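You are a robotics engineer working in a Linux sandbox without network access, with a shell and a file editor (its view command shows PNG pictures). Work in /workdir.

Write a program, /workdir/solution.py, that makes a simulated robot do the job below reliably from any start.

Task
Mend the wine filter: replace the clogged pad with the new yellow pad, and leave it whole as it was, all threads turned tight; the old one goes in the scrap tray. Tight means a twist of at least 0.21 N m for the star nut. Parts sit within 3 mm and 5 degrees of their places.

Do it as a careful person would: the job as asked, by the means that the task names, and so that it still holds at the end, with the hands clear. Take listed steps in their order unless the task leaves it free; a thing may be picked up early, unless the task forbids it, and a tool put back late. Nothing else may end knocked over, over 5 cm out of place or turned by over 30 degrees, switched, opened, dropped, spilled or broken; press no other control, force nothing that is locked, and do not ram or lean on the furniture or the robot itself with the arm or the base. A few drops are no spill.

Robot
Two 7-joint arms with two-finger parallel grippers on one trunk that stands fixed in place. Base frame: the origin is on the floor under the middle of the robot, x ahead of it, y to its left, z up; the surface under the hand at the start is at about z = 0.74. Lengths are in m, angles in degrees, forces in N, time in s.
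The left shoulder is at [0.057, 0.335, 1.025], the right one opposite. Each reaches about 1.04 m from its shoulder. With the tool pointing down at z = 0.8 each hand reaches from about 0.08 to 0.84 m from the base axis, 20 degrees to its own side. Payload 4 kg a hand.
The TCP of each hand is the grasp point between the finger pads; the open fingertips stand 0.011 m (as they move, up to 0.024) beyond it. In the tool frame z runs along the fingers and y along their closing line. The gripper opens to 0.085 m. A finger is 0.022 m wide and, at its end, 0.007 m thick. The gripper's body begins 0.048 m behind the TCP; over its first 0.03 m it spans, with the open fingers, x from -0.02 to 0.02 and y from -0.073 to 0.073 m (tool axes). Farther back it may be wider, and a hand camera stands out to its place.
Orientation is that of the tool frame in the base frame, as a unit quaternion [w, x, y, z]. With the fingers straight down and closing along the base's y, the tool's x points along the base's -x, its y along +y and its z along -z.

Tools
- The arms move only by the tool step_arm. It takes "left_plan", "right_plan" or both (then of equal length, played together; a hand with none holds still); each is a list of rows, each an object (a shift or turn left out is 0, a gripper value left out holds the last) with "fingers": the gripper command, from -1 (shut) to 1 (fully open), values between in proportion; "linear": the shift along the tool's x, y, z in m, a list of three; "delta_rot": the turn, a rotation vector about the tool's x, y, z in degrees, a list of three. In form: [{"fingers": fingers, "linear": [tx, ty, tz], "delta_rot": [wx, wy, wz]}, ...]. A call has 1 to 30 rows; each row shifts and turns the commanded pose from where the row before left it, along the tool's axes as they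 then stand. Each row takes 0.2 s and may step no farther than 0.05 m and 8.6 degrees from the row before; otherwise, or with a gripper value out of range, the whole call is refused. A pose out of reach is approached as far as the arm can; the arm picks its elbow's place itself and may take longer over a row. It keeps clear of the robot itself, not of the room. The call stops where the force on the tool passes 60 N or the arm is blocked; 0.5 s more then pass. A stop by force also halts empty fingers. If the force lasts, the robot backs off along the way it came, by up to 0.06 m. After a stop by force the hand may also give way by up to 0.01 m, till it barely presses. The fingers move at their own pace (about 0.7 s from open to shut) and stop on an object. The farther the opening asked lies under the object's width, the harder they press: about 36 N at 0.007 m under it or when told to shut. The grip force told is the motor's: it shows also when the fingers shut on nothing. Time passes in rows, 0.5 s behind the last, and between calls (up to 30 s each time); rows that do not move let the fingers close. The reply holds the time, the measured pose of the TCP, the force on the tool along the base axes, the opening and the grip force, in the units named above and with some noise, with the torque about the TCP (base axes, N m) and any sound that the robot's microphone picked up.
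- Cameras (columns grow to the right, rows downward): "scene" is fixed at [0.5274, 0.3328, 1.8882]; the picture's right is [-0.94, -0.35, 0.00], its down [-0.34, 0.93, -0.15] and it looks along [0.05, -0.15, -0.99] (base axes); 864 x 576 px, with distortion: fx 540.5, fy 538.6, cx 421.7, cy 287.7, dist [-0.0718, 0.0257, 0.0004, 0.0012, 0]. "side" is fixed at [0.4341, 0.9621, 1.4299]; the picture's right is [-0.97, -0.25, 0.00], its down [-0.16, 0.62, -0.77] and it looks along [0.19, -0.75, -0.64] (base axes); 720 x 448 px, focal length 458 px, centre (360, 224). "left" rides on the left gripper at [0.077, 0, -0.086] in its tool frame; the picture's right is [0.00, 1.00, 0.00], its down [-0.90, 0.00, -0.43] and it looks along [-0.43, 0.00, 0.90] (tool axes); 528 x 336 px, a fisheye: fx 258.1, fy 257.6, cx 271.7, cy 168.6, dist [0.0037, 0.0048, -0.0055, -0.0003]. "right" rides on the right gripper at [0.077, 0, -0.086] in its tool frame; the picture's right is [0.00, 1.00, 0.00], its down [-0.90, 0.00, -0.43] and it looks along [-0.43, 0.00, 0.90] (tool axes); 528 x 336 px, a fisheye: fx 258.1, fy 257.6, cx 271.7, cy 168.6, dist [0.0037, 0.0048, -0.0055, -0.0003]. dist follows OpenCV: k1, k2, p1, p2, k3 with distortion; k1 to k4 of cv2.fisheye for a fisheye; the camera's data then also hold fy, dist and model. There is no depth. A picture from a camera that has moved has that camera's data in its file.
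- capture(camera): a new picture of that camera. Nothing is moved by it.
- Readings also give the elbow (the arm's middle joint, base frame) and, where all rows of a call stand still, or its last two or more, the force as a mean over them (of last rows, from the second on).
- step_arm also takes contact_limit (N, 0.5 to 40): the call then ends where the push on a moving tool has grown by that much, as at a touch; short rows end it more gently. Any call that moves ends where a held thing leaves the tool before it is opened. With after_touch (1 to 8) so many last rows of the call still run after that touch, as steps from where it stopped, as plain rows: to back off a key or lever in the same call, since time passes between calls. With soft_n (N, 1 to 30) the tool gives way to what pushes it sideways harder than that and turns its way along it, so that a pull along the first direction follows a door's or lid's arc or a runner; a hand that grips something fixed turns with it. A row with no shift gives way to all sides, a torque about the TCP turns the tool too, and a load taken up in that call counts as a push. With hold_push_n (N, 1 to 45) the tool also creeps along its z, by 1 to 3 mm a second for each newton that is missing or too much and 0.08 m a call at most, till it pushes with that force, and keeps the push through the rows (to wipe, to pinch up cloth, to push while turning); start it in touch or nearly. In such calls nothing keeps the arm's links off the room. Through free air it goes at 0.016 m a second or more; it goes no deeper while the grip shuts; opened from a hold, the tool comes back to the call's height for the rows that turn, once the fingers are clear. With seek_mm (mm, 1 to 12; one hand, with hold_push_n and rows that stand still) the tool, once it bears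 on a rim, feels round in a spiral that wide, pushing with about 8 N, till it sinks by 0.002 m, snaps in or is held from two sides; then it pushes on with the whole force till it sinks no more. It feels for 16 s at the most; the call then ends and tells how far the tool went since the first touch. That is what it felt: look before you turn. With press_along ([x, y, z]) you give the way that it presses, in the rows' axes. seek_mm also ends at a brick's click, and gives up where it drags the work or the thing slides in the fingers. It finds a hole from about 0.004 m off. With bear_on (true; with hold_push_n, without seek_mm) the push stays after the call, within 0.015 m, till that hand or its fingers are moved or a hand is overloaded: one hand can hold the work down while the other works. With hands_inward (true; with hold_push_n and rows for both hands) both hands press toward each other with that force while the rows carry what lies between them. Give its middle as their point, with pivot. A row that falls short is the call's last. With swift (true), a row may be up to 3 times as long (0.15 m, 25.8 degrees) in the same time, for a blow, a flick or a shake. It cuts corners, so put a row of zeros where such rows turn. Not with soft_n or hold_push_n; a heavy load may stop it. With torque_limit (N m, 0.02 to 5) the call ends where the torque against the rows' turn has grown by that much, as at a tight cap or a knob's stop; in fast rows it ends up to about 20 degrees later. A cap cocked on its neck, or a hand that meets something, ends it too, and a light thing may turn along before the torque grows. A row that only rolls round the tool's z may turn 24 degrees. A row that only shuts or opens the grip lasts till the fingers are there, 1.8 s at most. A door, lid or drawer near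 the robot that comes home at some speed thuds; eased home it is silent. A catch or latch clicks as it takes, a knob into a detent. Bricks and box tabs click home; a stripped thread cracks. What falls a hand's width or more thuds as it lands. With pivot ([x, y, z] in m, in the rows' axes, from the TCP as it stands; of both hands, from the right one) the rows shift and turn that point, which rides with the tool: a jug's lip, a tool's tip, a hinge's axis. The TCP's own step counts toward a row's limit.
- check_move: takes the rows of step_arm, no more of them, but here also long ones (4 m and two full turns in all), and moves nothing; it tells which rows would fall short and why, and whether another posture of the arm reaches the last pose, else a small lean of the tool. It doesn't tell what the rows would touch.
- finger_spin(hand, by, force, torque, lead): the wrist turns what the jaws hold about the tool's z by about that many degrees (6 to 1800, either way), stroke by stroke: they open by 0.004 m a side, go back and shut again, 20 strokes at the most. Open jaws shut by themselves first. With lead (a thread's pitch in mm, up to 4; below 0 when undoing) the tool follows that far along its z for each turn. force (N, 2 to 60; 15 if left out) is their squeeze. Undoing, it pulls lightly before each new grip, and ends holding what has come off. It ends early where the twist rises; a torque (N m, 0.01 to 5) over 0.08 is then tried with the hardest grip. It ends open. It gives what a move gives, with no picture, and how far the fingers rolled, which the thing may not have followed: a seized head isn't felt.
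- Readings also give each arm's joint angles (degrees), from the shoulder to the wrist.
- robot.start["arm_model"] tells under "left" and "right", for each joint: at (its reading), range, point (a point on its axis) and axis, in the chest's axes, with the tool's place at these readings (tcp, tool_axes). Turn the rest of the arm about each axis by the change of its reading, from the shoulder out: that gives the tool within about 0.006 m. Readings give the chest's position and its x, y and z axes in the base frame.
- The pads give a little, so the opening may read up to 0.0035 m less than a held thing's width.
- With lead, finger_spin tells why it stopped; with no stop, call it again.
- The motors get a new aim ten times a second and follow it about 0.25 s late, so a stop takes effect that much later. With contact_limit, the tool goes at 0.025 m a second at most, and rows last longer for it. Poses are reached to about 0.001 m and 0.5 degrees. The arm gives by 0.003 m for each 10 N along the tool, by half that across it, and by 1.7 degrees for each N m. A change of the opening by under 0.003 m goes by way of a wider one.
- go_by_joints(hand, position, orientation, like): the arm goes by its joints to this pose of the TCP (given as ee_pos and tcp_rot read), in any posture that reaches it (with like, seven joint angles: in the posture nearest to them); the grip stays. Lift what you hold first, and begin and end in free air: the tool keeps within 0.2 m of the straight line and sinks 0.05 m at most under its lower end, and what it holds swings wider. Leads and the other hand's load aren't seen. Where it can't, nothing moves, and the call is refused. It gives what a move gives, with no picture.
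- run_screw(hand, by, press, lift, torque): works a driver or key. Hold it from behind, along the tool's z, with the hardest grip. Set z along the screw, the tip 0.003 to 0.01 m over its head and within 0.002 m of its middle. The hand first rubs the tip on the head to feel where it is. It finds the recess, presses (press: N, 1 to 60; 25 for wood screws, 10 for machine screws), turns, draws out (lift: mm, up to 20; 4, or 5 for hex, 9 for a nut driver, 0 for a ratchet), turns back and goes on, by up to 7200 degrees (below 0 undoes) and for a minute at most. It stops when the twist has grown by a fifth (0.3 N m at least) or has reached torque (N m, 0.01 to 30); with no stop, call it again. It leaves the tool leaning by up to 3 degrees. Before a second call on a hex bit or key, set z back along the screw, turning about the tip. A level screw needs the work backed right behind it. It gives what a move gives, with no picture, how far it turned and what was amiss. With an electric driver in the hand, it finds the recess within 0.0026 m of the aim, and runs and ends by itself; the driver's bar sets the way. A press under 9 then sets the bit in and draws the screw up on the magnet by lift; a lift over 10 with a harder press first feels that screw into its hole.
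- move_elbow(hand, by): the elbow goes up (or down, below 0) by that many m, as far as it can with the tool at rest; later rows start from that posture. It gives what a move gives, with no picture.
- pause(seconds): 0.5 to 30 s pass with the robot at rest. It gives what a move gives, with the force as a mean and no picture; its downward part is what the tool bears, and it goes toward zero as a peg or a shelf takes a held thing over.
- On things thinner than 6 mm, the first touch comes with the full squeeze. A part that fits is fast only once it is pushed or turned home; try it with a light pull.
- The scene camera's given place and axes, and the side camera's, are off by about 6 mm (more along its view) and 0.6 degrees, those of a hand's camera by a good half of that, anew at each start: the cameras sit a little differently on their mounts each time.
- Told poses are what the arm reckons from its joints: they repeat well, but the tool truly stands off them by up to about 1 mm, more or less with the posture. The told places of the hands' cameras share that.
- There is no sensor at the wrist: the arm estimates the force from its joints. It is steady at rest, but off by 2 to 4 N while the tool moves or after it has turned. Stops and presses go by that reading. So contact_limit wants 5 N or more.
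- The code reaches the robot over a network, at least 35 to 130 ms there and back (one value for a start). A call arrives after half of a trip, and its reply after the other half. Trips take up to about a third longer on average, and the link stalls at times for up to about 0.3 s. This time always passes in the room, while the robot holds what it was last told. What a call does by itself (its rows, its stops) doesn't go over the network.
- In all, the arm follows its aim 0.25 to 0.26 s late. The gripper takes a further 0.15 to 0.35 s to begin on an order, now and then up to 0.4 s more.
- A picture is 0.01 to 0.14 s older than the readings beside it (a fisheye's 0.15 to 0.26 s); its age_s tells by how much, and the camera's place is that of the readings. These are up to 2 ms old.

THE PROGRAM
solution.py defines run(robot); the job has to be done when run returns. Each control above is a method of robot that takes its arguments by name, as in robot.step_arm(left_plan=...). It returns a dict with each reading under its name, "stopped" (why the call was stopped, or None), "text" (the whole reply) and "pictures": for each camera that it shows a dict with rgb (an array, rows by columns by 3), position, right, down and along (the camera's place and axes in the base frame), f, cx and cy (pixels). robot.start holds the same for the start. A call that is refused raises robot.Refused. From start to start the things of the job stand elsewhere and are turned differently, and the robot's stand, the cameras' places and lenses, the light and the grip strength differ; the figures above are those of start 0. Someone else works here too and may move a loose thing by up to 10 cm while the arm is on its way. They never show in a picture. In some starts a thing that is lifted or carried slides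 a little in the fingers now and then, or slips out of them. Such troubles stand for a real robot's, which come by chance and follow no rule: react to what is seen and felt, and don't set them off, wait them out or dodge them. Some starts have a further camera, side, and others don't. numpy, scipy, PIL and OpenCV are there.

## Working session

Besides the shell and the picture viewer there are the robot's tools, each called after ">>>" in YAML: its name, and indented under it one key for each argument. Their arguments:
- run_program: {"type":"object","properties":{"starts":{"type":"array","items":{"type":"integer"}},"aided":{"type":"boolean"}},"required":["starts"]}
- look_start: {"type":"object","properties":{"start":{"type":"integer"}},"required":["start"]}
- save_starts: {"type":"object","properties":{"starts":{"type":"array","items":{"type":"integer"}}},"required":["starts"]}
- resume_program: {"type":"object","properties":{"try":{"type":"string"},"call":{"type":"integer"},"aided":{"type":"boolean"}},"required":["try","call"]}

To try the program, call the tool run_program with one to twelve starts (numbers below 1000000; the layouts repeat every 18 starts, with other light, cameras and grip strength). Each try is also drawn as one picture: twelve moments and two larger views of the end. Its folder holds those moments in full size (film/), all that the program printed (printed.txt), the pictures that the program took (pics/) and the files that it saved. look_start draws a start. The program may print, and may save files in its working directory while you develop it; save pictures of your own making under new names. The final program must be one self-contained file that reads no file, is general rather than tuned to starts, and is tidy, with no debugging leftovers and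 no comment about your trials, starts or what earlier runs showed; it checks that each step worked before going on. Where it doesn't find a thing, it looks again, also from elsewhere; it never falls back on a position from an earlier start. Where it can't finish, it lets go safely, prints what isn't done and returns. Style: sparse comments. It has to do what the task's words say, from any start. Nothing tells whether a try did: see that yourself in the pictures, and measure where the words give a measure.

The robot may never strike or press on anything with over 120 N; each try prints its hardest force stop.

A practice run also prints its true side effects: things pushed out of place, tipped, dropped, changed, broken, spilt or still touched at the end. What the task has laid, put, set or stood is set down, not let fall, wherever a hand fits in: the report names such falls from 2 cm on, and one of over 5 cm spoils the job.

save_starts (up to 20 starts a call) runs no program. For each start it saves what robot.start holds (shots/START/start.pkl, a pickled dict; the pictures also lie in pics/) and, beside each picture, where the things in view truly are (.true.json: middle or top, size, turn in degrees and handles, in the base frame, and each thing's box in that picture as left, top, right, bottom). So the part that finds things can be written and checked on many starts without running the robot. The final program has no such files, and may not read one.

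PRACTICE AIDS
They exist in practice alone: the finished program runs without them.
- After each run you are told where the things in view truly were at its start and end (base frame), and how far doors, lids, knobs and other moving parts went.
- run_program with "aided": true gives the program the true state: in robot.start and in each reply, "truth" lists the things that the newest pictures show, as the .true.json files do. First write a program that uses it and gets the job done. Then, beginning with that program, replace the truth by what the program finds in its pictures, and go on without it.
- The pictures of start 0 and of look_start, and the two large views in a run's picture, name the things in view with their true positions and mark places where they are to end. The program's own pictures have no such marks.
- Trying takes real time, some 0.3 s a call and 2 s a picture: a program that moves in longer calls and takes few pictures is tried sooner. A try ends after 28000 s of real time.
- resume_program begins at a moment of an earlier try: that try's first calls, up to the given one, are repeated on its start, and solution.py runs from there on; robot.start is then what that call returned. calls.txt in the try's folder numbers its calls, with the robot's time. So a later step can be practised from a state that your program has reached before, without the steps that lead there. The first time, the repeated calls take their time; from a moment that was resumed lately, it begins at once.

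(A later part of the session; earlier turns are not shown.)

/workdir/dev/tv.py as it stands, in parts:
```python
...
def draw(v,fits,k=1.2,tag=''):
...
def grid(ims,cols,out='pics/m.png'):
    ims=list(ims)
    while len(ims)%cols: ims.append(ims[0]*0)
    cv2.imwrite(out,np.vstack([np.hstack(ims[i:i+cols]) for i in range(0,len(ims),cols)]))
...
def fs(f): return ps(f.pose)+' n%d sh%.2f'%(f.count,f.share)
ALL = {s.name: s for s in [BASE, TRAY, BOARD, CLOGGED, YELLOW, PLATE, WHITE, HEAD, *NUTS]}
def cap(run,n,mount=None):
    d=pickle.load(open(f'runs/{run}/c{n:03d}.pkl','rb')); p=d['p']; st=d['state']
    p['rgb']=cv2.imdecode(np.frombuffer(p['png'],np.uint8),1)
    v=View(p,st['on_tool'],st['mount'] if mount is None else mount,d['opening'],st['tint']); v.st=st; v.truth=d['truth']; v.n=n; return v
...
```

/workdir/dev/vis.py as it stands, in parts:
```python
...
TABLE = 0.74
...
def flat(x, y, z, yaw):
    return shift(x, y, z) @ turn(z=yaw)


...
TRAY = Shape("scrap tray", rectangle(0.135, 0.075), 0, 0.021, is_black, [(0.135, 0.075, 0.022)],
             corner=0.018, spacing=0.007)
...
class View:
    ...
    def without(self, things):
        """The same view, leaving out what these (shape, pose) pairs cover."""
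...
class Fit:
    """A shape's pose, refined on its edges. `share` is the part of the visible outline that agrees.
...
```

```bash
cd /workdir && sed -n 395,410p dev/task.py && awk '/^STAGE 6/,0' runs/011_start16/log.txt | cut -c1-220 | head -80
```

```text
            if hand.stopped:
                hand.move(raised(hand.aim, 0.0015))
            hand.grip(0)
            if -0.004 < hand.opening - part.width < 0.0075:
                self.held, self.in_hand = part, np.linalg.inv(hand.pose) @ pose
                self.stack.discard(part)
                lift = 0.025
                if gap(pose, self.where.get(BASE, pose)) < part.radius + STUD_X:
                    lift = max(lift, TABLE + STUD_TOP + 0.012 - place(pose, part.rim(0))[:, 2].min())
                hand.move(raised(hand.aim, lift), pace=0.008)
                self.look()
                return True
            hand.grip(opening)
        hand.move(above)
        return False

STAGE 6 put the clogged pad in the scrap tray at call 175
  #176 move<travel<pick t355/631 (617.4 256.9 882.8|83.68 t0.2) j7 96 F[ 0.9  0.3 -0.8] T0.15 w55.5/0  
  #177 rest<look<pick<put_aside t356/632 (617.5 257.0 882.9|83.68 t0.1) j7 96 F[0.9 0.1 0.5] T0.19 w55.5/0  
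  #178 capture
    spot clogged pad (609.4 185.5 776.0|83.06 t0.0) n95 sh1.00 exp (609.8 185.8 776.0|83.39 t0.0) [([0.61, 0.186, 0.778], -97.0, 0)]
  #179 move<travel<take t358/634 (620.7 281.3 828.0|83.11 t0.3) j7 100 F[ 0.7  0.3 -1.3] T0.05 w42.5/0  
  #180 move<settle<take t358/635 (620.9 281.7 828.3|83.19 t0.4) j7 100 F[ 0.6 -0.2 -0.8] T0.10 w42.5/0  
  #181 move<lower<take t360/637 (621.4 282.2 797.1|83.19 t0.3) j7 100 F[-0.7 -0.8  1.2] T0.06 w42.5/0  
  #182 grip<take<pick t362/639 (621.4 282.0 797.8|83.19 t0.3) j7 100 F[-0.1 -0.4  1.5] T0.03 w28.1/36  
  #183 move<take<pick t364/643 (621.5 281.7 854.1|83.19 t0.2) j7 100 F[-0.6  0.4  0.7] T0.06 w28.1/35  
  #184 rest<look<take<pick t365/644 (621.3 281.7 853.8|83.19 t0.2) j7 100 F[-0.6  0.5  1.1] T0.09 w28.1/35  
  #185 capture
    refit clogged pad [-0.34  0.82 -0.59  0.49 -0.42 -0.42] n61 sh1.00  (609.6 184.9 832.2|82.78 t0.5) [([0.61, 0.186, 0.834], -97.0, 0)]
  #186 move<travel<locate t368/650 (602.0 -100.4 870.6|111.76 t0.0) j7 35 F[-0.8 -0.5  2. ] T0.15 w28.1/35  
  #187 rest<look<locate<goal t369/651 (602.0 -100.0 871.1|111.60 t0.1) j7 36 F[-0.6 -0.8  2.2] T-0.04 w28.1/35  
  #188 capture
    refit clogged pad [-0.13  0.79 -0.59  0.43 -0.26 -0.39] n60 sh0.98  (637.8 -190.7 849.9|111.29 t0.4) [([0.638, -0.19, 0.852], -68.0, 0)]
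    spot scrap tray False exp (623.4 -155.9 740.0|111.66 t0.0) [([0.625, -0.152, 0.751], -68.0, 0)]
  #189 move<travel<survey t371/655 (554.2 -96.0 990.9|111.60 t0.1) j7 33 F[-0.4 -1.7 -0.3] T0.17 w28.1/36  
  #190 rest<look<survey<locate t372/656 (554.3 -95.7 991.1|111.60 t0.1) j7 33 F[-1.2 -1.3  0.9] T0.01 w28.1/35  
  #191 capture
    refit clogged pad [-0.3   0.74 -0.73  0.45 -0.41 -0.3 ] n61 sh1.00  (590.3 -186.4 969.7|111.36 t0.5) [([0.591, -0.186, 0.972], -68.0, 0)]
    spot scrap tray False exp False [([0.625, -0.152, 0.751], -68.0, 0)]
  #192 move<travel<survey t374/662 (536.2 -116.9 990.9|170.24 t0.0) j7 -26 F[-0.2 -0.9  2.2] T0.09 w28.1/35  
  #193 rest<look<survey<locate t376/663 (536.3 -116.8 991.0|170.24 t0.1) j7 -26 F[ 0.  -0.5  2.6] T0.13 w28.1/35  
  #194 capture
    refit clogged pad [-0.26  0.66 -0.65  0.63 -0.35 -0.26] n60 sh0.98  (632.6 -133.7 969.5|169.94 t0.5) [([0.632, -0.133, 0.971], -10.0, 0)]
    spot scrap tray False exp False [([0.625, -0.152, 0.751], -68.0, 0)]
  #195 move<travel<survey t377/667 (431.0 -99.6 990.7|170.24 t0.2) j7 -26 F[-0.4 -1.4  3.1] T0.09 w28.1/35  
  #196 rest<look<survey<locate t378/668 (430.7 -100.0 990.5|170.13 t0.1) j7 -26 F[-0.9 -1.4  2.3] T0.10 w28.1/34  
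  #197 capture
    refit clogged pad [-0.3   0.64 -0.77  0.64 -0.69 -0.22] n61 sh1.00  (527.1 -116.8 969.1|169.97 t0.7) [([0.527, -0.116, 0.971], -10.0, 0)]
    spot scrap tray False exp False [([0.625, -0.152, 0.751], -68.0, 0)]
  #198 move<travel<survey t381/674 (450.2 50.2 991.0|90.00 t0.3) j7 60 F[-0.2 -1.2 -0.1] T0.08 w28.1/35  
  #199 rest<look<survey<locate t382/675 (450.5 50.2 990.6|90.08 t0.3) j7 60 F[ 0.3 -0.6  0.5] T0.17 w28.1/35  
  #200 capture
    refit clogged pad [-0.22  0.75 -0.89  0.33 -0.52 -0.33] n61 sh1.00  (450.8 -47.6 968.8|89.80 t0.4) [([0.451, -0.047, 0.971], -90.0, 0)]
    spot scrap tray False exp False [([0.625, -0.152, 0.751], -68.0, 0)]
  #201 move<travel<survey t386/682 (580.3 150.1 990.7|-180.00 t0.4) j7 -4 F[-0.8 -1.6  2. ] T0.16 w28.1/35  
  #202 rest<look<survey<locate t387/684 (579.5 150.4 990.7|180.00 t0.2) j7 -4 F[-1.  -0.4  2.1] T0.13 w28.1/35  
  #203 capture
    refit clogged pad [-0.31  0.65 -0.71  0.54 -0.42 -0.24] n61 sh1.00  (677.6 150.1 969.5|179.82 t0.3) [([0.677, 0.151, 0.971], 0.0, 0)]
    spot scrap tray (623.2 -155.1 740.0|111.72 t0.0) n76 sh1.00 exp False [([0.625, -0.152, 0.751], -68.0, 0)]
  #204 move<travel<locate t390/690 (601.4 -99.2 872.0|111.76 t0.3) j7 35 F[ 0.  -0.6  0.6] T0.02 w28.1/35  
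  #205 rest<look<locate<goal t391/691 (601.4 -99.0 871.7|111.92 t0.3) j7 35 F[ 0.8 -0.4  0.2] T-0.01 w28.1/35  
  #206 capture
    refit clogged pad [-0.23  0.58 -0.66  0.74 -0.36 -0.24] n61 sh1.00  (637.8 -189.4 849.9|111.70 t0.5) [([0.638, -0.189, 0.852], -68.0, 0)]
    spot scrap tray False exp (623.2 -155.1 740.0|111.72 t0.0) [([0.625, -0.152, 0.751], -68.0, 0)]
  #207 move<travel<survey t393/695 (553.6 -94.6 991.4|111.76 t0.4) j7 33 F[ 1.1 -0.3  0.4] T0.04 w28.1/34  
  #208 rest<look<survey<locate t394/696 (554.0 -94.4 991.2|111.92 t0.4) j7 33 F[ 0.1 -0.6  1. ] T-0.01 w28.1/34  
  #209 capture
    refit clogged pad [-0.26  0.6  -0.74  0.55 -0.43 -0.2 ] n61 sh1.00  (590.2 -185.0 969.4|111.72 t0.5) [([0.591, -0.184, 0.971], -68.0, 0)]
    spot scrap tray False exp False [([0.625, -0.152, 0.751], -68.0, 0)]
  #210 move<travel<survey t396/702 (535.8 -115.8 992.1|170.13 t0.3) j7 -26 F[ 0.7 -0.3  0.6] T0.05 w28.1/35  
  #211 rest<look<survey<locate t397/703 (535.8 -115.6 991.6|170.02 t0.3) j7 -26 F[ 0.  -0.7  0.5] T0.07 w28.1/35  
  #212 capture
    refit clogged pad [-0.31  0.58 -0.72  0.69 -0.41 -0.2 ] n60 sh0.98  (632.2 -132.7 970.5|169.83 t0.4) [([0.632, -0.132, 0.972], -10.0, 0)]
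    spot scrap tray False exp False [([0.625, -0.152, 0.751], -68.0, 0)]
  #213 move<travel<survey t399/706 (429.7 -100.1 991.4|170.02 t0.3) j7 -27 F[-0.9 -2.2  2.1] T0.21 w28.1/35  
  #214 rest<look<survey<locate t400/707 (430.2 -100.0 991.1|170.02 t0.3) j7 -27 F[-0.9 -2.3  2.2] T0.23 w28.1/35  
  #215 capture
    refit clogged pad [-0.32  0.48 -0.86  0.81 -0.74 -0.11] n61 sh1.00  (526.8 -116.8 970.1|169.92 t0.6) [([0.527, -0.117, 0.972], -10.0, 0)]
    spot scrap tray False exp False [([0.625, -0.152, 0.751], -68.0, 0)]
  #216 move<travel<survey t403/713 (449.8 50.6 990.6|90.16 t0.1) j7 59 F[-0.2 -0.3  0.4] T0.29 w28.1/35  
  #217 rest<look<survey<locate t404/716 (450.1 50.3 990.9|90.32 t0.3) j7 59 F[-0.3 -0.7  0.6] T0.25 w28.1/35  
  #218 capture
    refit clogged pad [-0.27  0.66 -0.87  0.44 -0.51 -0.26] n61 sh1.00  (450.6 -47.2 969.0|90.11 t0.5) [([0.451, -0.047, 0.971], -90.0, 0)]
    spot scrap tray False exp False [([0.625, -0.152, 0.751], -68.0, 0)]
  #219 move<travel<survey t408/722 (579.5 150.1 990.7|180.00 t0.2) j7 -4 F[ 0.1 -1.2  0.5] T0.12 w28.1/35  
  #220 rest<look<survey<locate t409/723 (579.6 150.5 991.2|180.00 t0.4) j7 -4 F[-0.6 -0.1  1. ] T0.01 w28.1/35  
  #221 capture
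    refit clogged pad [-0.33  0.53 -0.77  0.63 -0.47 -0.15] n61 sh1.00  (677.9 150.5 970.1|179.91 t0.3) [([0.677, 0.151, 0.972], 0.0, 0)]
    spot scrap tray (623.2 -155.0 740.0|111.72 t0.0) n77 sh1.00 exp False [([0.625, -0.152, 0.751], -68.0, 0)]
  #222 move<travel<locate t412/729 (602.0 -98.7 871.5|111.76 t0.2) j7 35 F[0.6 0.5 1.1] T0.04 w28.1/35  
  #223 rest<look<locate<goal t413/730 (601.6 -98.5 871.5|111.92 t0.2) j7 35 F[0.1 0.4 1.2] T0.10 w28.1/35  
  #224 capture
    refit clogged pad [-0.22  0.51 -0.73  0.75 -0.41 -0.18] n60 sh0.98  (638.6 -188.9 850.2|111.73 t0.6) [([0.639, -0.188, 0.852], -68.0, 0)]
    spot scrap tray False exp (623.2 -155.0 740.0|111.72 t0.0) [([0.625, -0.152, 0.751], -68.0, 0)]
  #225 move<travel<survey t415/734 (553.9 -94.1 991.1|111.76 t0.3) j7 32 F[-0.5 -0.7  0.4] T0.08 w28.1/34  
  #226 rest<look<survey<locate t416/735 (553.6 -94.3 991.4|111.92 t0.3) j7 32 F[-0.6 -0.7  1.6] T-0.01 w28.1/35  
```

```bash
cd /workdir && awk '/^STAGE 2/,0' runs/011_start7/log.txt | cut -c1-250 | tail -n +30 | head -120; cat dev/tv.py
```

```text
  #94 roll<unscrew<take_nut_off t224/443 (560.7 56.9 845.1|-58.41 t0.1) j7 -114 F[ 0.8  3.4 -3.4] T-0.12 w28.3/35  
  #95 grip<unscrew<take_nut_off t226/447 (561.4 55.9 845.6|-58.92 t0.1) j7 -114 F[ 1.4 -0.9 -0.3] T-0.07 w41.5/0  
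  #96 roll<unscrew<take_nut_off t230/452 (561.6 56.6 845.9|1.03 t0.1) j7 118 F[ 0.  -1.   0.4] T-0.24 w41.5/0  
  #97 grip<unscrew<take_nut_off t232/456 (561.3 56.7 845.5|1.15 t0.2) j7 118 F[-1.4  1.2  1. ] T-0.04 w28.3/34  
  #98 roll<unscrew<take_nut_off t237/473 (560.4 57.5 846.4|-58.31 t0.2) j7 -112 F[-1.5  5.7 -3.1] T-0.03 w28.3/34  
  #99 grip<unscrew<take_nut_off t239/477 (560.3 57.5 846.5|-58.15 t0.0) j7 -112 F[ 1.5  0.3 -1.1] T0.01 w41.5/0  
  #100 roll<unscrew<take_nut_off t244/480 (561.9 56.8 847.2|1.15 t0.4) j7 114 F[ 0.5 -1.2 -0.8] T-0.02 w41.5/0  
  #101 grip<unscrew<take_nut_off t246/485 (561.3 56.9 847.2|1.15 t0.2) j7 114 F[ 1.7 -2.6  2.3] T-0.04 w28.8/34  
  #102 roll<unscrew<take_nut_off t250/499 (560.3 57.2 847.9|-58.51 t0.2) j7 -114 F[-0.4  2.7 -1.6] T-0.12 w28.3/34  
  #103 grip<unscrew<take_nut_off t252/502 (561.7 56.5 848.8|-58.57 t0.2) j7 -114 F[ 0.4  0.4 -1. ] T-0.14 w41.5/0  
  #104 roll<unscrew<take_nut_off t256/507 (561.3 56.6 848.5|1.26 t0.2) j7 118 F[ 0.4 -2.8 -0.4] T-0.29 w41.5/0  
  #105 grip<unscrew<take_nut_off t258/511 (561.2 56.8 848.1|1.38 t0.1) j7 118 F[-0.3 -1.  -1.1] T-0.18 w28.8/34  
  #106 roll<unscrew<take_nut_off t263/532 (560.2 56.7 850.2|-58.41 t0.1) j7 -112 F[ 1.8  1.3 -1.4] T-0.05 w28.3/34  
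  #107 unscrew<take_nut_off t264/536 (560.5 56.8 852.4|-58.41 t0.3) j7 -112 F[-0.2  2.8 -1. ] T0.05 w28.3/34  
  #108 slide<unscrew<take_nut_off t265/540 (561.1 55.3 853.1|-58.67 t0.1) j7 -112 F[-1.   0.5  6.1] T0.01 w28.3/34  
  #109 grip<unscrew<take_nut_off t267/545 (560.9 54.9 853.2|-58.82 t0.0) j7 -112 F[ 1.8  0.5 -1.2] T-0.01 w41.5/0  
  #110 roll<unscrew<take_nut_off t272/550 (561.6 56.7 849.8|1.15 t0.4) j7 114 F[ 1.6 -0.7  0.3] T-0.04 w41.5/0  
  #111 grip<unscrew<take_nut_off t273/551 (561.5 56.8 849.6|1.26 t0.4) j7 114 F[ 0.6 -0.3 -0.3] T-0.10 w20.4/0  
  #112 roll<unscrew<take_nut_off t278/555 (561.6 57.3 849.5|-58.67 t0.3) j7 -114 F[ 1.2  0.7 -0.4] T-0.04 w20.4/0  
  #113 unscrew<take_nut_off t280/557 (561.6 57.3 853.2|-58.82 t0.3) j7 -115 F[ 0.5  0.8 -0.3] T-0.04 w20.4/0  
  #114 slide<unscrew<take_nut_off t281/558 (561.6 57.1 865.3|-58.67 t0.3) j7 -115 F[ 2.3 -0.1 -0.8] T0.02 w20.4/0  
  #115 rest<look<unscrew<take_nut_off t282/558 (561.5 57.1 865.1|-58.82 t0.3) j7 -115 F[ 2.7 -0.4 -1.1] T0.03 w20.4/0  
  #116 move<travel<survey t284/560 (561.5 57.7 991.6|-120.15 t0.1) j7 -65 F[ 2.2  1.2 -0.7] T-0.08 w20.4/0  
  #117 rest<look<survey<locate t285/561 (561.5 57.6 991.3|-120.10 t0.1) j7 -65 F[ 1.9  1.  -1.1] T-0.14 w20.4/0  
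  #118 capture
    spot second star nut (607.9 -22.6 754.5|73.48 t90.0) n64 sh1.00 exp False [([0.494, 0.25, 0.753], -58.0, 0), ([0.621, -0.027, 0.754], 74.0, 90)]
  #119 move<travel<locate t290/567 (620.7 -25.4 834.9|133.48 t0.1) j7 27 F[ 2.5  1.8 -0.3] T0.09 w20.4/0  
  #120 rest<look<locate<pick t291/568 (620.4 -25.4 833.9|133.48 t0.2) j7 27 F[ 1.3  2.1 -2.3] T0.11 w20.4/0  
  #121 capture
    spot second star nut (608.6 -24.1 754.5|73.99 t90.0) n60 sh0.98 exp (607.9 -22.6 754.5|73.48 t90.0) [([0.494, 0.25, 0.753], -58.0, 0), ([0.621, -0.027, 0.754], 74.0, 90)]
  #122 move<travel<take t294/574 (627.6 -28.5 801.9|164.13 t0.3) j7 -1 F[ 3.1  2.  -0.8] T-0.03 w46.4/0  
  #123 move<settle<take t295/575 (627.5 -28.5 802.0|164.02 t0.3) j7 -1 F[ 2.8  1.7 -1.5] T-0.03 w46.4/0  
  #124 move<settle<take t296/576 (627.8 -29.3 800.9|164.02 t0.3) j7 -2 F[ 2.   1.5 -1.4] T0.08 w46.4/0  
  #125 move<lower<take t297/578 (627.9 -29.3 784.2|164.02 t0.3) j7 -1 F[1.6 1.1 1.9] T-0.17 w46.4/0 stopped in row 6 (left hand): the force on the tool changed by as much as was asked; the commanded pose now li ["stopped in row 6 (left hand): the for
  #126 move<lower<take t299/580 (628.2 -29.5 784.1|164.01 t0.3) j7 -1 F[-0.6 -0.6  1.7] T-0.06 w46.4/0 stopped in row 3 (left hand): the force on the tool changed by as much as was asked; the commanded pose now li ["stopped in row 3 (left hand): the 
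  #127 move<take<turn_over t300/581 (627.2 -29.4 799.5|164.02 t0.3) j7 -2 F[-0.6 -1.7 -0.9] T-0.16 w46.4/0  
  #128 move<travel<locate t301/582 (621.1 -27.4 832.1|134.20 t0.2) j7 26 F[-1.4 -1.1 -0.1] T0.00 w46.4/0  
  #129 rest<look<locate<pick t302/583 (620.9 -27.0 831.5|134.20 t0.1) j7 26 F[-0.1 -1.9  0.4] T0.06 w46.4/0  
  #130 capture
    spot second star nut (608.5 -24.4 754.5|74.08 t90.0) n60 sh0.98 exp (608.6 -24.1 754.5|73.99 t90.0) [([0.494, 0.25, 0.753], -58.0, 0), ([0.621, -0.027, 0.754], 74.0, 90)]
  #131 move<travel<take t304/586 (627.9 -30.0 800.5|164.37 t0.0) j7 -2 F[-0.9 -3.2 -0.2] T-0.09 w46.4/0  
  #132 move<settle<take t304/586 (627.8 -29.6 800.1|164.26 t0.1) j7 -2 F[-0.9 -3.3 -0.7] T0.00 w46.4/0  
  #133 move<lower<take t306/588 (627.6 -29.8 784.2|164.26 t0.1) j7 -2 F[-1.9  3.6  0. ] T0.25 w46.4/0 stopped in row 6 (left hand): the force on the tool changed by as much as was asked; the commanded pose now li ["stopped in row 6 (left hand): the f
  #134 move<lower<take t307/590 (627.9 -29.8 784.1|164.13 t0.3) j7 -2 F[ 1.4 -1.2  1.8] T-0.14 w46.4/0 stopped in row 3 (left hand): the force on the tool changed by as much as was asked; the commanded pose now li ["stopped in row 3 (left hand): the 
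  #135 move<take<turn_over t308/591 (626.8 -29.6 799.7|164.13 t0.3) j7 -2 F[ 2.  -1.   1.6] T-0.41 w46.4/0  
  #136 move<travel<locate t310/592 (621.0 -27.8 832.0|133.95 t0.2) j7 26 F[ 1.6 -1.4  0.2] T-0.19 w46.4/0  
  #137 rest<look<locate<pick t311/593 (621.0 -28.0 831.8|134.10 t0.2) j7 26 F[ 1.2 -0.5  0.1] T-0.10 w46.4/0  
  #138 capture
    spot second star nut (608.4 -24.1 754.5|73.75 t90.0) n60 sh0.98 exp (608.5 -24.4 754.5|74.08 t90.0) [([0.494, 0.25, 0.753], -58.0, 0), ([0.621, -0.027, 0.754], 74.0, 90)]
  #139 move<travel<take t312/596 (627.6 -30.0 800.2|163.79 t0.1) j7 -2 F[-0.3  0.2  0. ] T0.00 w46.4/0  
  #140 move<settle<take t313/597 (627.7 -29.9 800.5|163.56 t0.0) j7 -2 F[-0.3 -0.9 -0.2] T0.02 w46.4/0  
  #141 move<lower<take t315/599 (627.3 -29.2 784.3|163.56 t0.1) j7 -1 F[1.2 0.5 1.1] T-0.13 w46.4/0 stopped in row 5 (left hand): the force on the tool changed by as much as was asked; the commanded pose now li ["stopped in row 5 (left hand): the for
  #142 move<lower<take t316/601 (628.0 -29.4 784.1|163.67 t0.3) j7 -2 F[ 1.  -1.   2.4] T-0.11 w46.4/0 stopped in row 3 (left hand): the force on the tool changed by as much as was asked; the commanded pose now li ["stopped in row 3 (left hand): the 
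  #143 move<take<turn_over t317/601 (627.4 -29.2 799.2|163.56 t0.0) j7 -2 F[ 0.5 -1.4  1.1] T-0.13 w46.4/0  
  #144 move<travel<locate t318/603 (620.4 -28.4 832.3|133.99 t0.2) j7 25 F[ 0.3 -0.5  0.6] T-0.24 w46.4/0  
  #145 rest<look<locate<pick t319/604 (620.9 -28.1 831.6|134.10 t0.1) j7 25 F[ 0.3 -0.4  0.9] T-0.22 w46.4/0  
  #146 capture
    spot second star nut (608.4 -24.0 754.5|74.01 t90.0) n60 sh1.00 exp (608.4 -24.1 754.5|73.75 t90.0) [([0.494, 0.25, 0.753], -58.0, 0), ([0.621, -0.027, 0.754], 74.0, 90)]
  #147 move<travel<take t321/607 (627.5 -29.8 800.2|164.13 t0.1) j7 -2 F[ 0.2 -1.6  0. ] T-0.29 w46.4/0  
  #148 move<settle<take t322/607 (627.6 -29.7 799.4|164.13 t0.0) j7 -2 F[ 0.2 -1.1  0.3] T-0.26 w46.4/0  
  #149 move<lower<take t323/609 (628.3 -29.8 784.2|163.90 t0.5) j7 -2 F[-0.1  2.  -0.4] T0.33 w46.4/0 stopped in row 7 (left hand): the force on the tool changed by as much as was asked; the commanded pose now li ["stopped in row 7 (left hand): the f
  #150 move<lower<take t325/610 (627.9 -29.8 784.3|164.02 t0.2) j7 -2 F[0.6 0.4 3.9] T-0.19 w46.4/1 stopped in row 3 (left hand): the force on the tool changed by as much as was asked; the commanded pose now li ["stopped in row 3 (left hand): the for
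  #151 move<take<turn_over t325/611 (627.0 -29.1 799.9|164.02 t0.1) j7 -3 F[-0.8 -0.7  0.3] T-0.10 w46.4/0  
  #152 move<travel<locate t327/613 (620.7 -27.8 832.2|134.20 t0.3) j7 24 F[-0.6 -1.6  1.2] T-0.12 w46.4/0  
  #153 rest<look<locate<pick t328/614 (620.6 -27.9 831.9|134.31 t0.2) j7 24 F[ 0.9 -2.2  1.7] T-0.08 w46.4/0  
  #154 capture
    spot second star nut (608.3 -24.2 754.5|73.70 t90.0) n60 sh0.98 exp (608.4 -24.0 754.5|74.01 t90.0) [([0.494, 0.25, 0.753], -58.0, 0), ([0.621, -0.027, 0.754], 74.0, 90)]
  #155 move<travel<take t330/617 (627.2 -30.0 800.3|163.56 t0.3) j7 -2 F[-0.2 -0.1  1.2] T-0.19 w46.4/0  
  #156 move<settle<take t330/618 (627.1 -30.1 799.9|163.56 t0.3) j7 -2 F[-0.2 -0.7  1.2] T-0.20 w46.4/0  
  #157 move<lower<take t332/620 (627.7 -29.7 784.3|163.56 t0.2) j7 -2 F[2.1 0.3 1.3] T-0.05 w46.4/0 stopped in row 6 (left hand): the force on the tool changed by as much as was asked; the commanded pose now li ["stopped in row 6 (left hand): the for
  #158 move<lower<take t333/621 (627.9 -30.2 784.2|163.56 t0.2) j7 -2 F[-1.7  0.4  2.6] T-0.14 w46.4/0 stopped in row 3 (left hand): the force on the tool changed by as much as was asked; the commanded pose now li ["stopped in row 3 (left hand): the 
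  #159 move<take<turn_over t334/622 (626.6 -29.7 798.8|163.56 t0.3) j7 -3 F[-1.8  0.1  0.1] T0.05 w46.4/0  
Traceback (most recent call last):
  File "solution.py", line 1275, in run
    try: job.carry_out(step)
         ~~~~~~~~~~~~~^^^^^^
  File "solution.py", line 1193, in carry_out
    return step()
  File "solution.py", line 1177, in <lambda>
    ("take off the second nut", lambda: self.take_nut_off(NUTS[1])),
                                        ~~~~~~~~~~~~~~~~~^^^^^^^^^
  File "solution.py", line 1072, in take_nut_off
    self.park(nut)
    ~~~~~~~~~^^^^^
  File "solution.py", line 996, in park
    self.put_aside(part, goal)
    ~~~~~~~~~~~~~~^^^^^^^^^^^^
  File "solution.py", line 979, in put_aside
    self.pick(part, None if part is self.lost else side)
    ~~~~~~~~~^^^^^^^^^^^^^^^^^^^^^^^^^^^^^^^^^^^^^^^^^^^
  File "solution.py", line 897, in pick
    raise Trouble(f"the {part.name} cannot be picked up")
<run_path>.Trouble: the second star nut cannot be picked up

import sys,pickle,json,time; sys.path.insert(0,'dev')
from vis import *
np.set_printoptions(precision=2,suppress=True,linewidth=200)
def tool_of(d):
    q=d['left_tcp_rot'];T=shift(*d['left_ee_pos']);T[:3,:3]=Rotation.from_quat([*q[1:],q[0]]).as_matrix();return T
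def start(s):
    d=pickle.load(open(f'shots/{s}/start.pkl','rb')); p=d['pictures']['left']
    on=np.linalg.inv(tool_of(d))@camera_pose(p)
    return View(p,on,np.zeros(6),0.085),on
def ld(f,on,mount,tint):
    d=pickle.load(open(f,'rb')); v=View(d['pictures']['left'],on,mount,d['before']['left_grip_width'],tint); v.d=d; return v
def draw(v,fits,k=1.2,tag=''):
    im=v.rgb[:,:,::-1].astype(np.uint8).copy()
    cs,_=cv2.findContours(v.clear.astype(np.uint8),cv2.RETR_LIST,cv2.CHAIN_APPROX_NONE); cv2.drawContours(im,cs,-1,(255,128,0),1)
    im=cv2.resize(im,None,fx=k,fy=k,interpolation=cv2.INTER_CUBIC)
    for sh,f in fits:
        pts,_,_=sh.silhouette(place(np.linalg.inv(f.pose),v.pose[:3,3])); px=v.project(place(f.pose,pts))
        e=Edges(sh,v,f.pose,2); ok=np.zeros(len(px),bool)
        if len(e.points): ok[np.where(e.found)[0][np.abs(e.misses(f.pose))<1]]=1
        for p,o,s in zip(px,ok,e.seen):
            cv2.circle(im,tuple((((p+.5)*k-.5)*16).astype(int)),20,(0,200,0) if o else (255,0,255) if s else (128,128,128),-1,cv2.LINE_AA,4)
    cv2.putText(im,tag,(5,16),0,0.5,(255,0,0),2)
    return im
def grid(ims,cols,out='pics/m.png'):
    ims=list(ims)
    while len(ims)%cols: ims.append(ims[0]*0)
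    cv2.imwrite(out,np.vstack([np.hstack(ims[i:i+cols]) for i in range(0,len(ims),cols)]))
def ps(T): return '(%.1f %.1f %.1f | yaw %.2f rx %.2f ry %.2f)'%(*(T[:3,3]*1e3),yaw_of(T),np.degrees(np.arcsin(T[2,1])),-np.degrees(np.arcsin(T[2,0])))
def fs(f): return ps(f.pose)+' n%d sh%.2f'%(f.count,f.share)
ALL = {s.name: s for s in [BASE, TRAY, BOARD, CLOGGED, YELLOW, PLATE, WHITE, HEAD, *NUTS]}
def cap(run,n,mount=None):
    d=pickle.load(open(f'runs/{run}/c{n:03d}.pkl','rb')); p=d['p']; st=d['state']
    p['rgb']=cv2.imdecode(np.frombuffer(p['png'],np.uint8),1)
    v=View(p,st['on_tool'],st['mount'] if mount is None else mount,d['opening'],st['tint']); v.st=st; v.truth=d['truth']; v.n=n; return v
def caps(run):
    import glob
    return sorted(int(f[-7:-4]) for f in glob.glob(f'runs/{run}/c[0-9][0-9][0-9].pkl'))
```

```bash
cd /workdir && cat > dev/t11.py <<'E'
from tv import *
ims=[]
for run,n in [('011_start16',188),('011_start16',191),('011_start16',194),('011_start16',203),('011_start7',118),('011_start7',121)]:
    v=cap(run,n); st=v.st
    fits=[]
    if st['held']:
        v2=v.without([(ALL[st['held']],v.tool@st['in_hand'])])
        f=Fit(TRAY,v2,flat(.6234,-.1559,TABLE,111.66)); print(fs(f),f.good,getattr(f,'visible',0)); fits=[(TRAY,f)]; v=v2
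    ims.append(draw(v,fits,tag=str(n)))
grid(ims,2)
E
python3 dev/t11.py
```

```text
(625.3 -155.1 740.0 | yaw 111.45 rx -0.00 ry -0.00) n20 sh1.00 False 0.20408163265306123
(624.1 -151.8 740.0 | yaw 111.46 rx -0.00 ry -0.00) n9 sh1.00 False 0.09183673469387756
(623.4 -155.9 740.0 | yaw 111.66 rx 0.00 ry -0.00) n0 sh0.00 False 0
(623.2 -155.1 740.0 | yaw 111.72 rx -0.00 ry 0.00) n76 sh1.00 True 0.7755102040816326
```

View /workdir/pics/m.png

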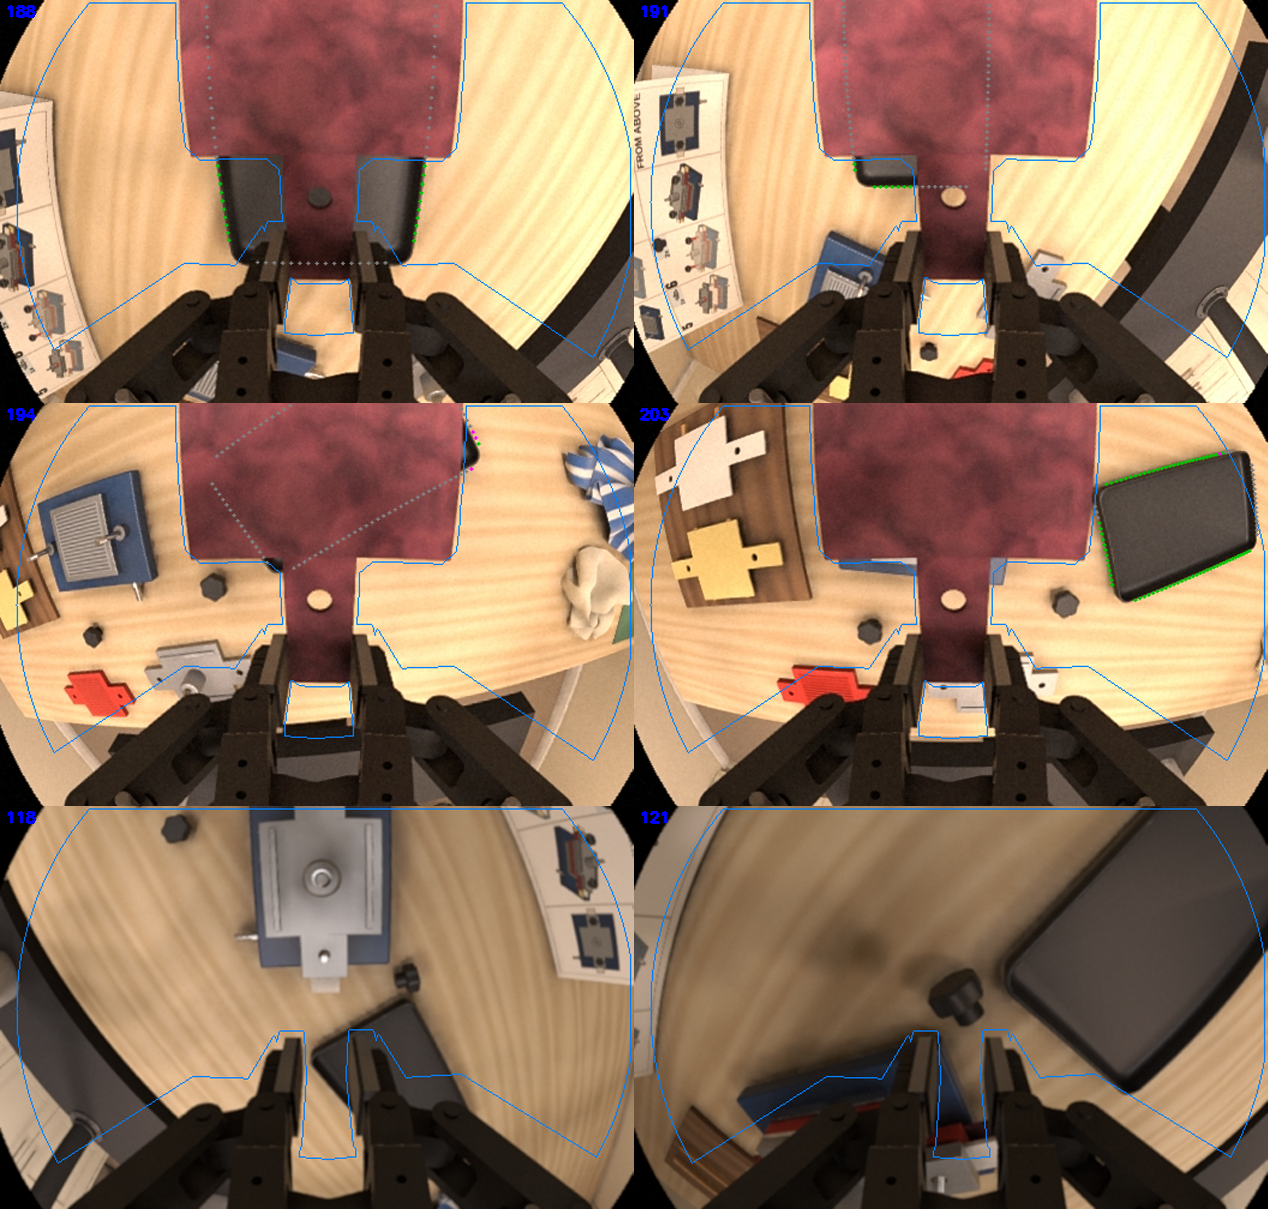

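```bash
cd /workdir && for s in 16 0 2 5 12 7; do echo == $s; grep -n "unscrew" runs/011_start$s/log.txt | awk '{ $1=""; print }' | sed -E 's/<take_nut_off//; s/ t[0-9]+\/[0-9]+//' | awk '/^ #[0-9]+ unscrew/{print p2; print p1; print; getline; print; getline; print} {p2=p1; p1=$0}' | cut -c1-130; grep "refit.*nut" runs/011_start$s/log.txt | cut -c1-150; done
```

```text
== 16
 #54 grip<unscrew (617.7 255.7 848.7|23.54 t0.4) j7 112 F[0.1 0.5 0.4] T-0.05 w28.5/28
 #55 roll<unscrew (617.4 255.1 849.8|-36.47 t0.2) j7 -114 F[-0.4 -0.7 0.2] T-0.19 w28.5/28
 #56 unscrew (617.3 255.0 853.6|-36.72 t0.1) j7 -114 F[-0.2 -0.7 -0.1] T-0.14 w28.5/28
 #57 slide<unscrew (617.1 255.0 866.2|-36.72 t0.1) j7 -115 F[-1.1 -0.1 1.2] T-0.21 w28.5/28
 #58 rest<look<unscrew (617.2 255.0 866.3|-36.72 t0.1) j7 -115 F[-0.7 -0.5 0.9] T-0.19 w28.5/28
 #106 grip<unscrew (601.2 116.0 848.2|23.43 t0.1) j7 99 F[ 0.7 0.6 -1.3] T-0.04 w28.5/34
 #107 roll<unscrew (601.6 115.9 849.7|-36.36 t0.3) j7 -130 F[0.8 0.2 0.5] T0.19 w28.5/34
 #108 unscrew (601.6 116.3 853.4|-36.72 t0.4) j7 -130 F[ 0. 0. -0.6] T0.09 w28.5/34
 #109 slide<unscrew (601.3 116.1 865.9|-36.72 t0.4) j7 -131 F[ 0. -1.2 0. ] T0.06 w28.5/34
 #110 rest<look<unscrew (601.2 116.1 865.8|-36.72 t0.4) j7 -131 F[ 0.2 -1.1 -0.1] T0.03 w28.5/35
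    refit first star nut [-0.58  0.08 -0.99 -0.03 -0.49 -0.01] n25 sh1.00  (616.9 255.8 834.3|-36.69 t0.6) [([0.617, 0.256, 0.846], 143.0, 0), ([0.602
    refit first star nut [-0.68  0.04 -0.86  0.04 -0.48 -0.04] n25 sh1.00  (466.2 259.6 774.0|83.13 t0.1) [([0.466, 0.26, 0.785], -97.0, 0), ([0.602, 
    refit second star nut [-0.17  0.09  0.02  0.01  0.51 -0.03] n24 sh0.96  (601.2 116.7 834.5|-36.66 t0.7) [([0.467, 0.26, 0.753], -97.0, 0), ([0.602
    refit second star nut [-0.    0.09 -0.15  0.05  0.28 -0.25] n24 sh0.96  (506.0 20.1 772.2|83.31 t0.5) [([0.467, 0.26, 0.753], -97.0, 0), ([0.506, 
== 0
 #58 grip<unscrew (718.8 263.2 849.1|24.24 t0.1) j7 128 F[ 0.3 -0.9 0.6] T-0.04 w28.9/35
 #59 roll<unscrew (718.6 263.4 849.3|-35.28 t0.0) j7 -130 F[-0.8 -0.7 -1.7] T-0.02 w28.3/36
 #60 unscrew (718.6 263.5 853.9|-35.53 t0.0) j7 -130 F[-0.7 -0.5 -2.8] T-0.02 w28.3/36
 #61 slide<unscrew (718.5 263.7 866.0|-35.53 t0.0) j7 -130 F[-2.5 -0.2 -0.8] T-0.03 w28.3/36
 #62 rest<look<unscrew (718.6 263.6 865.8|-35.53 t0.0) j7 -130 F[-2.4 -0.1 -0.8] T-0.02 w28.3/35
 #109 grip<unscrew (705.6 124.1 848.9|24.49 t0.3) j7 122 F[1.1 1.4 1. ] T0.01 w28.3/29
 #110 roll<unscrew (705.6 123.4 850.9|-35.02 t0.3) j7 -145 F[0.1 0.4 1.4] T-0.06 w28.3/29
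 #111 unscrew (705.5 123.7 854.0|-35.17 t0.3) j7 -145 F[0.2 0.2 0.6] T-0.08 w28.3/28
 #112 slide<unscrew (705.2 123.6 866.6|-35.17 t0.3) j7 -145 F[-1. 0. -0.5] T-0.18 w28.3/29
 #113 rest<look<unscrew (705.2 123.3 866.5|-35.17 t0.3) j7 -145 F[-1.4 0.1 -0.7] T-0.14 w28.3/29
    refit first star nut [-0.24  0.61 -1.42 -0.38 -0.36 -0.01] n24 sh0.96  (718.0 264.8 833.1|-35.60 t0.5) [([0.719, 0.264, 0.845], 145.0, 0), ([0.706
    refit first star nut [-0.18  0.65 -1.49 -0.39 -0.37 -0.06] n24 sh0.96  (567.0 260.7 772.8|84.53 t0.1) [([0.568, 0.261, 0.785], -95.0, 1), ([0.706,
    refit second star nut [-0.51  0.58 -1.65 -0.5  -0.12  0.16] n25 sh1.00  (704.7 124.6 833.6|-35.11 t0.5) [([0.568, 0.26, 0.753], -95.0, 0), ([0.705
    refit second star nut [-0.54  0.58 -1.61 -0.57 -0.01  0.24] n24 sh0.96  (556.6 150.8 773.8|84.79 t0.2) [([0.568, 0.26, 0.753], -95.0, 0), ([0.557,
== 2
 #56 grip<unscrew (496.2 231.3 848.9|4.70 t0.1) j7 115 F[0.2 0. 0. ] T-0.01 w28.5/30
 #57 roll<unscrew (496.9 231.3 850.1|-55.18 t0.1) j7 -87 F[ 0.6 -1. -0.1] T-0.07 w28.5/31
 #58 unscrew (496.4 231.5 853.7|-55.28 t0.2) j7 -87 F[ 0.2 -1. -0.1] T-0.16 w28.5/31
 #59 slide<unscrew (496.7 232.2 865.5|-55.28 t0.2) j7 -88 F[-1.3 0. -0.1] T-0.11 w28.5/31
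 #60 rest<look<unscrew (496.7 232.1 865.4|-55.28 t0.2) j7 -88 F[-1.4 -0.2 -0.1] T-0.07 w28.5/30
 #106 grip<unscrew (576.8 116.6 847.7|64.99 t0.2) j7 56 F[ 0.1 -2. 0.9] T-0.07 w28.5/28
 #107 roll<unscrew (576.8 116.6 849.2|5.16 t0.3) j7 -163 F[ 0.3 3.4 -0.1] T0.20 w28.5/28
 #108 unscrew (576.9 116.7 853.0|5.04 t0.4) j7 -163 F[ 0.3 0.5 -1.3] T0.11 w28.5/28
 #109 slide<unscrew (576.3 117.2 865.4|5.04 t0.3) j7 -163 F[ 0.4 0.5 -0.8] T0.11 w28.5/28
 #110 rest<look<unscrew (576.4 117.1 865.4|5.04 t0.4) j7 -163 F[ 0. 0.3 -1. ] T0.13 w28.5/29
    refit first star nut [-0.34 -0.05 -0.33  0.06 -0.23 -0.38] n25 sh1.00  (495.8 232.4 834.2|-55.67 t0.4) [([0.496, 0.232, 0.845], -175.0, 0), ([0.57
    refit first star nut [-0.25 -0.06 -0.54  0.1  -0.23 -0.66] n24 sh1.00  (414.8 290.3 771.7|124.19 t0.1) [([0.415, 0.29, 0.783], 5.0, 0), ([0.578, 0
    refit second star nut [ 0.4   0.05  0.64  0.11  0.29 -0.16] n24 sh0.96  (576.5 117.0 834.7|4.90 t0.6) [([0.416, 0.289, 0.753], 5.0, 0), ([0.577, 0
    refit second star nut [ 0.62 -0.02  0.41  0.23  0.18 -0.32] n25 sh1.00  (445.5 40.4 771.7|124.67 t0.2) [([0.416, 0.289, 0.753], 5.0, 0), ([0.445, 
== 5
 #54 grip<unscrew (682.0 237.1 848.6|8.60 t0.2) j7 137 F[3.1 2.1 0.2] T0.21 w28.5/32
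 #55 roll<unscrew (682.2 236.3 850.2|-51.03 t0.1) j7 -113 F[ 0.3 -0.2 -1.4] T0.10 w28.5/32
 #56 unscrew (682.1 236.0 854.0|-51.18 t0.1) j7 -113 F[ 0.9 0.1 -2. ] T0.11 w28.5/32
 #57 slide<unscrew (681.7 236.0 865.9|-51.18 t0.1) j7 -113 F[ 0.5 -0.2 -2. ] T0.11 w28.5/32
 #58 rest<look<unscrew (681.7 236.0 865.4|-51.18 t0.1) j7 -113 F[ 0.4 -0.4 -1.8] T0.14 w28.5/31
 #104 grip<unscrew (631.9 106.9 849.3|8.38 t0.3) j7 121 F[ 0.5 -2.8 1.3] T0.04 w28.5/31
 #105 roll<unscrew (631.7 105.8 850.3|-51.44 t0.1) j7 -119 F[-0.9 -3.6 1.8] T0.08 w28.5/32
 #106 unscrew (631.8 107.6 854.5|-51.34 t0.2) j7 -119 F[ 0.2 -1.3 -0.1] T-0.07 w28.5/32
 #107 slide<unscrew (631.6 106.2 866.9|-51.44 t0.3) j7 -120 F[ 0. -1.8 -0.6] T0.01 w28.5/32
 #108 rest<look<unscrew (631.8 106.3 866.3|-51.44 t0.3) j7 -120 F[ 0.2 -1.9 -0.4] T0.06 w28.5/32
    refit first star nut [-0.19  0.3  -0.38 -0.32  0.32  0.22] n24 sh1.00  (682.1 236.6 834.1|-50.93 t0.2) [([0.682, 0.236, 0.845], 129.0, 0), ([0.631
    refit first star nut [-0.34  0.2  -4.64 -0.47  0.63  0.32] n26 sh1.00  (526.5 259.4 768.0|129.13 t0.5) [([0.527, 0.26, 0.779], -51.0, 1), ([0.631,
    refit second star nut [-0.75  0.33 -1.66 -0.28 -1.13 -0.05] n24 sh0.96  (631.4 107.8 833.1|-51.39 t0.9) [([0.527, 0.26, 0.753], -51.0, 0), ([0.631
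    refit second star nut [-0.86  0.3  -1.43 -0.3  -1.4   0.04] n24 sh0.96  (546.2 19.8 772.3|128.74 t0.3) [([0.527, 0.26, 0.753], -51.0, 0), ([0.546,
== 12
 #54 grip<unscrew (605.1 222.9 848.6|49.18 t0.3) j7 82 F[-1.4 3.2 0.6] T-0.31 w28.8/28
 #55 roll<unscrew (604.8 223.7 849.7|-10.44 t0.2) j7 -142 F[-1.2 2.2 1.2] T-0.35 w28.8/29
 #56 unscrew (605.0 223.5 852.0|-10.55 t0.2) j7 -142 F[-0.5 0.4 -1.5] T-0.43 w28.8/29
 #57 slide<unscrew (604.9 223.5 851.1|-10.56 t0.3) j7 -142 F[-2.1 0.5 1.3] T-0.26 w28.8/29
 #58 grip<unscrew (605.7 222.3 849.2|-10.67 t0.1) j7 -142 F[ 1.7 -2.8 1. ] T-0.28 w41.6/0
 #60 grip<unscrew (605.5 222.4 849.4|49.39 t0.1) j7 83 F[-2.2 0.8 -0.5] T-0.14 w28.8/28
 #61 roll<unscrew (604.7 223.7 849.7|-10.33 t0.4) j7 -140 F[-2.2 2. 1.8] T-0.27 w28.8/28
 #62 unscrew (605.0 223.2 852.5|-10.33 t0.4) j7 -140 F[-0.9 1.5 -0.8] T-0.16 w28.8/28
 #63 slide<unscrew (606.3 222.5 866.0|-10.78 t0.1) j7 -141 F[ 1. -1.2 -1.8] T-0.39 w28.8/28
 #64 rest<look<unscrew (606.2 222.4 865.6|-10.78 t0.1) j7 -141 F[ 0.4 -1.6 -1.7] T-0.38 w28.8/28
 #112 grip<unscrew (652.3 91.6 847.9|49.03 t0.3) j7 85 F[ 1.5 1.6 -0.2] T-0.01 w28.8/28
 #113 roll<unscrew (652.3 91.2 849.3|-10.78 t0.2) j7 -160 F[ 2.5 -2.7 -0.5] T-0.10 w28.8/35
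 #114 unscrew (652.1 91.2 853.6|-10.91 t0.3) j7 -160 F[ 2. -3.5 -0.3] T-0.14 w28.8/34
 #115 slide<unscrew (652.3 91.0 865.7|-10.91 t0.3) j7 -161 F[ 0.3 -2.3 0.4] T-0.17 w28.8/34
 #116 rest<look<unscrew (652.1 90.9 865.5|-10.91 t0.3) j7 -161 F[ 0.7 -2.2 0.4] T-0.18 w28.8/34
    refit first star nut [ 0.96 -0.11 -1.47  0.21  0.75 -0.05] n24 sh0.92  (607.3 222.1 833.0|-10.81 t0.8) [([0.607, 0.222, 0.844], 110.0, 0), ([0.652
    refit first star nut [ 1.49 -0.18 -2.06  0.16  0.69  0.13] n26 sh1.00  (524.9 309.8 772.2|109.44 t0.1) [([0.525, 0.31, 0.784], -130.0, 1), ([0.652
    refit second star nut [-0.08 -0.05 -0.3   0.17  0.15  0.53] n24 sh0.96  (651.6 90.9 834.3|-10.39 t0.3) [([0.525, 0.309, 0.753], -131.0, 0), ([0.65
    refit second star nut [ 0.19 -0.11 -0.52  0.39  0.    0.36] n25 sh1.00  (505.6 49.8 771.0|109.64 t0.3) [([0.525, 0.309, 0.753], -131.0, 0), ([0.50
== 7
 #54 grip<unscrew (629.4 180.1 848.2|1.03 t0.2) j7 131 F[-1. 0.4 0. ] T-0.28 w28.8/35
 #55 roll<unscrew (628.8 179.4 849.6|-58.41 t0.4) j7 -106 F[-1.4 2.1 -0.1] T-0.18 w28.8/34
 #56 unscrew (629.4 179.6 853.7|-58.57 t0.2) j7 -106 F[-0.1 1.8 -0.6] T-0.25 w28.8/34
 #57 slide<unscrew (629.8 179.9 865.8|-58.57 t0.3) j7 -107 F[ 0.4 2.5 -1.5] T-0.42 w28.8/34
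 #58 rest<look<unscrew (629.7 180.0 865.5|-58.57 t0.3) j7 -106 F[-0.1 2.6 -1. ] T-0.41 w28.8/34
 #105 grip<unscrew (561.2 56.8 848.1|1.38 t0.1) j7 118 F[-0.3 -1. -1.1] T-0.18 w28.8/34
 #106 roll<unscrew (560.2 56.7 850.2|-58.41 t0.1) j7 -112 F[ 1.8 1.3 -1.4] T-0.05 w28.3/34
 #107 unscrew (560.5 56.8 852.4|-58.41 t0.3) j7 -112 F[-0.2 2.8 -1. ] T0.05 w28.3/34
 #108 slide<unscrew (561.1 55.3 853.1|-58.67 t0.1) j7 -112 F[-1. 0.5 6.1] T0.01 w28.3/34
 #109 grip<unscrew (560.9 54.9 853.2|-58.82 t0.0) j7 -112 F[ 1.8 0.5 -1.2] T-0.01 w41.5/0
 #111 grip<unscrew (561.5 56.8 849.6|1.26 t0.4) j7 114 F[ 0.6 -0.3 -0.3] T-0.10 w20.4/0
 #112 roll<unscrew (561.6 57.3 849.5|-58.67 t0.3) j7 -114 F[ 1.2 0.7 -0.4] T-0.04 w20.4/0
 #113 unscrew (561.6 57.3 853.2|-58.82 t0.3) j7 -115 F[ 0.5 0.8 -0.3] T-0.04 w20.4/0
 #114 slide<unscrew (561.6 57.1 865.3|-58.67 t0.3) j7 -115 F[ 2.3 -0.1 -0.8] T0.02 w20.4/0
 #115 rest<look<unscrew (561.5 57.1 865.1|-58.82 t0.3) j7 -115 F[ 2.7 -0.4 -1.1] T0.03 w20.4/0
    refit first star nut [-0.13 -0.22 -1.89 -0.02  0.06  0.28] n24 sh0.92  (629.9 179.9 832.6|-58.24 t0.2) [([0.63, 0.181, 0.846], 122.0, 0), ([0.562,
    refit first star nut [ 0.15 -0.06 -2.38  0.14  0.09  0.61] n26 sh1.00  (494.3 249.1 771.7|122.32 t0.0) [([0.494, 0.25, 0.786], -58.0, 0), ([0.562,
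```

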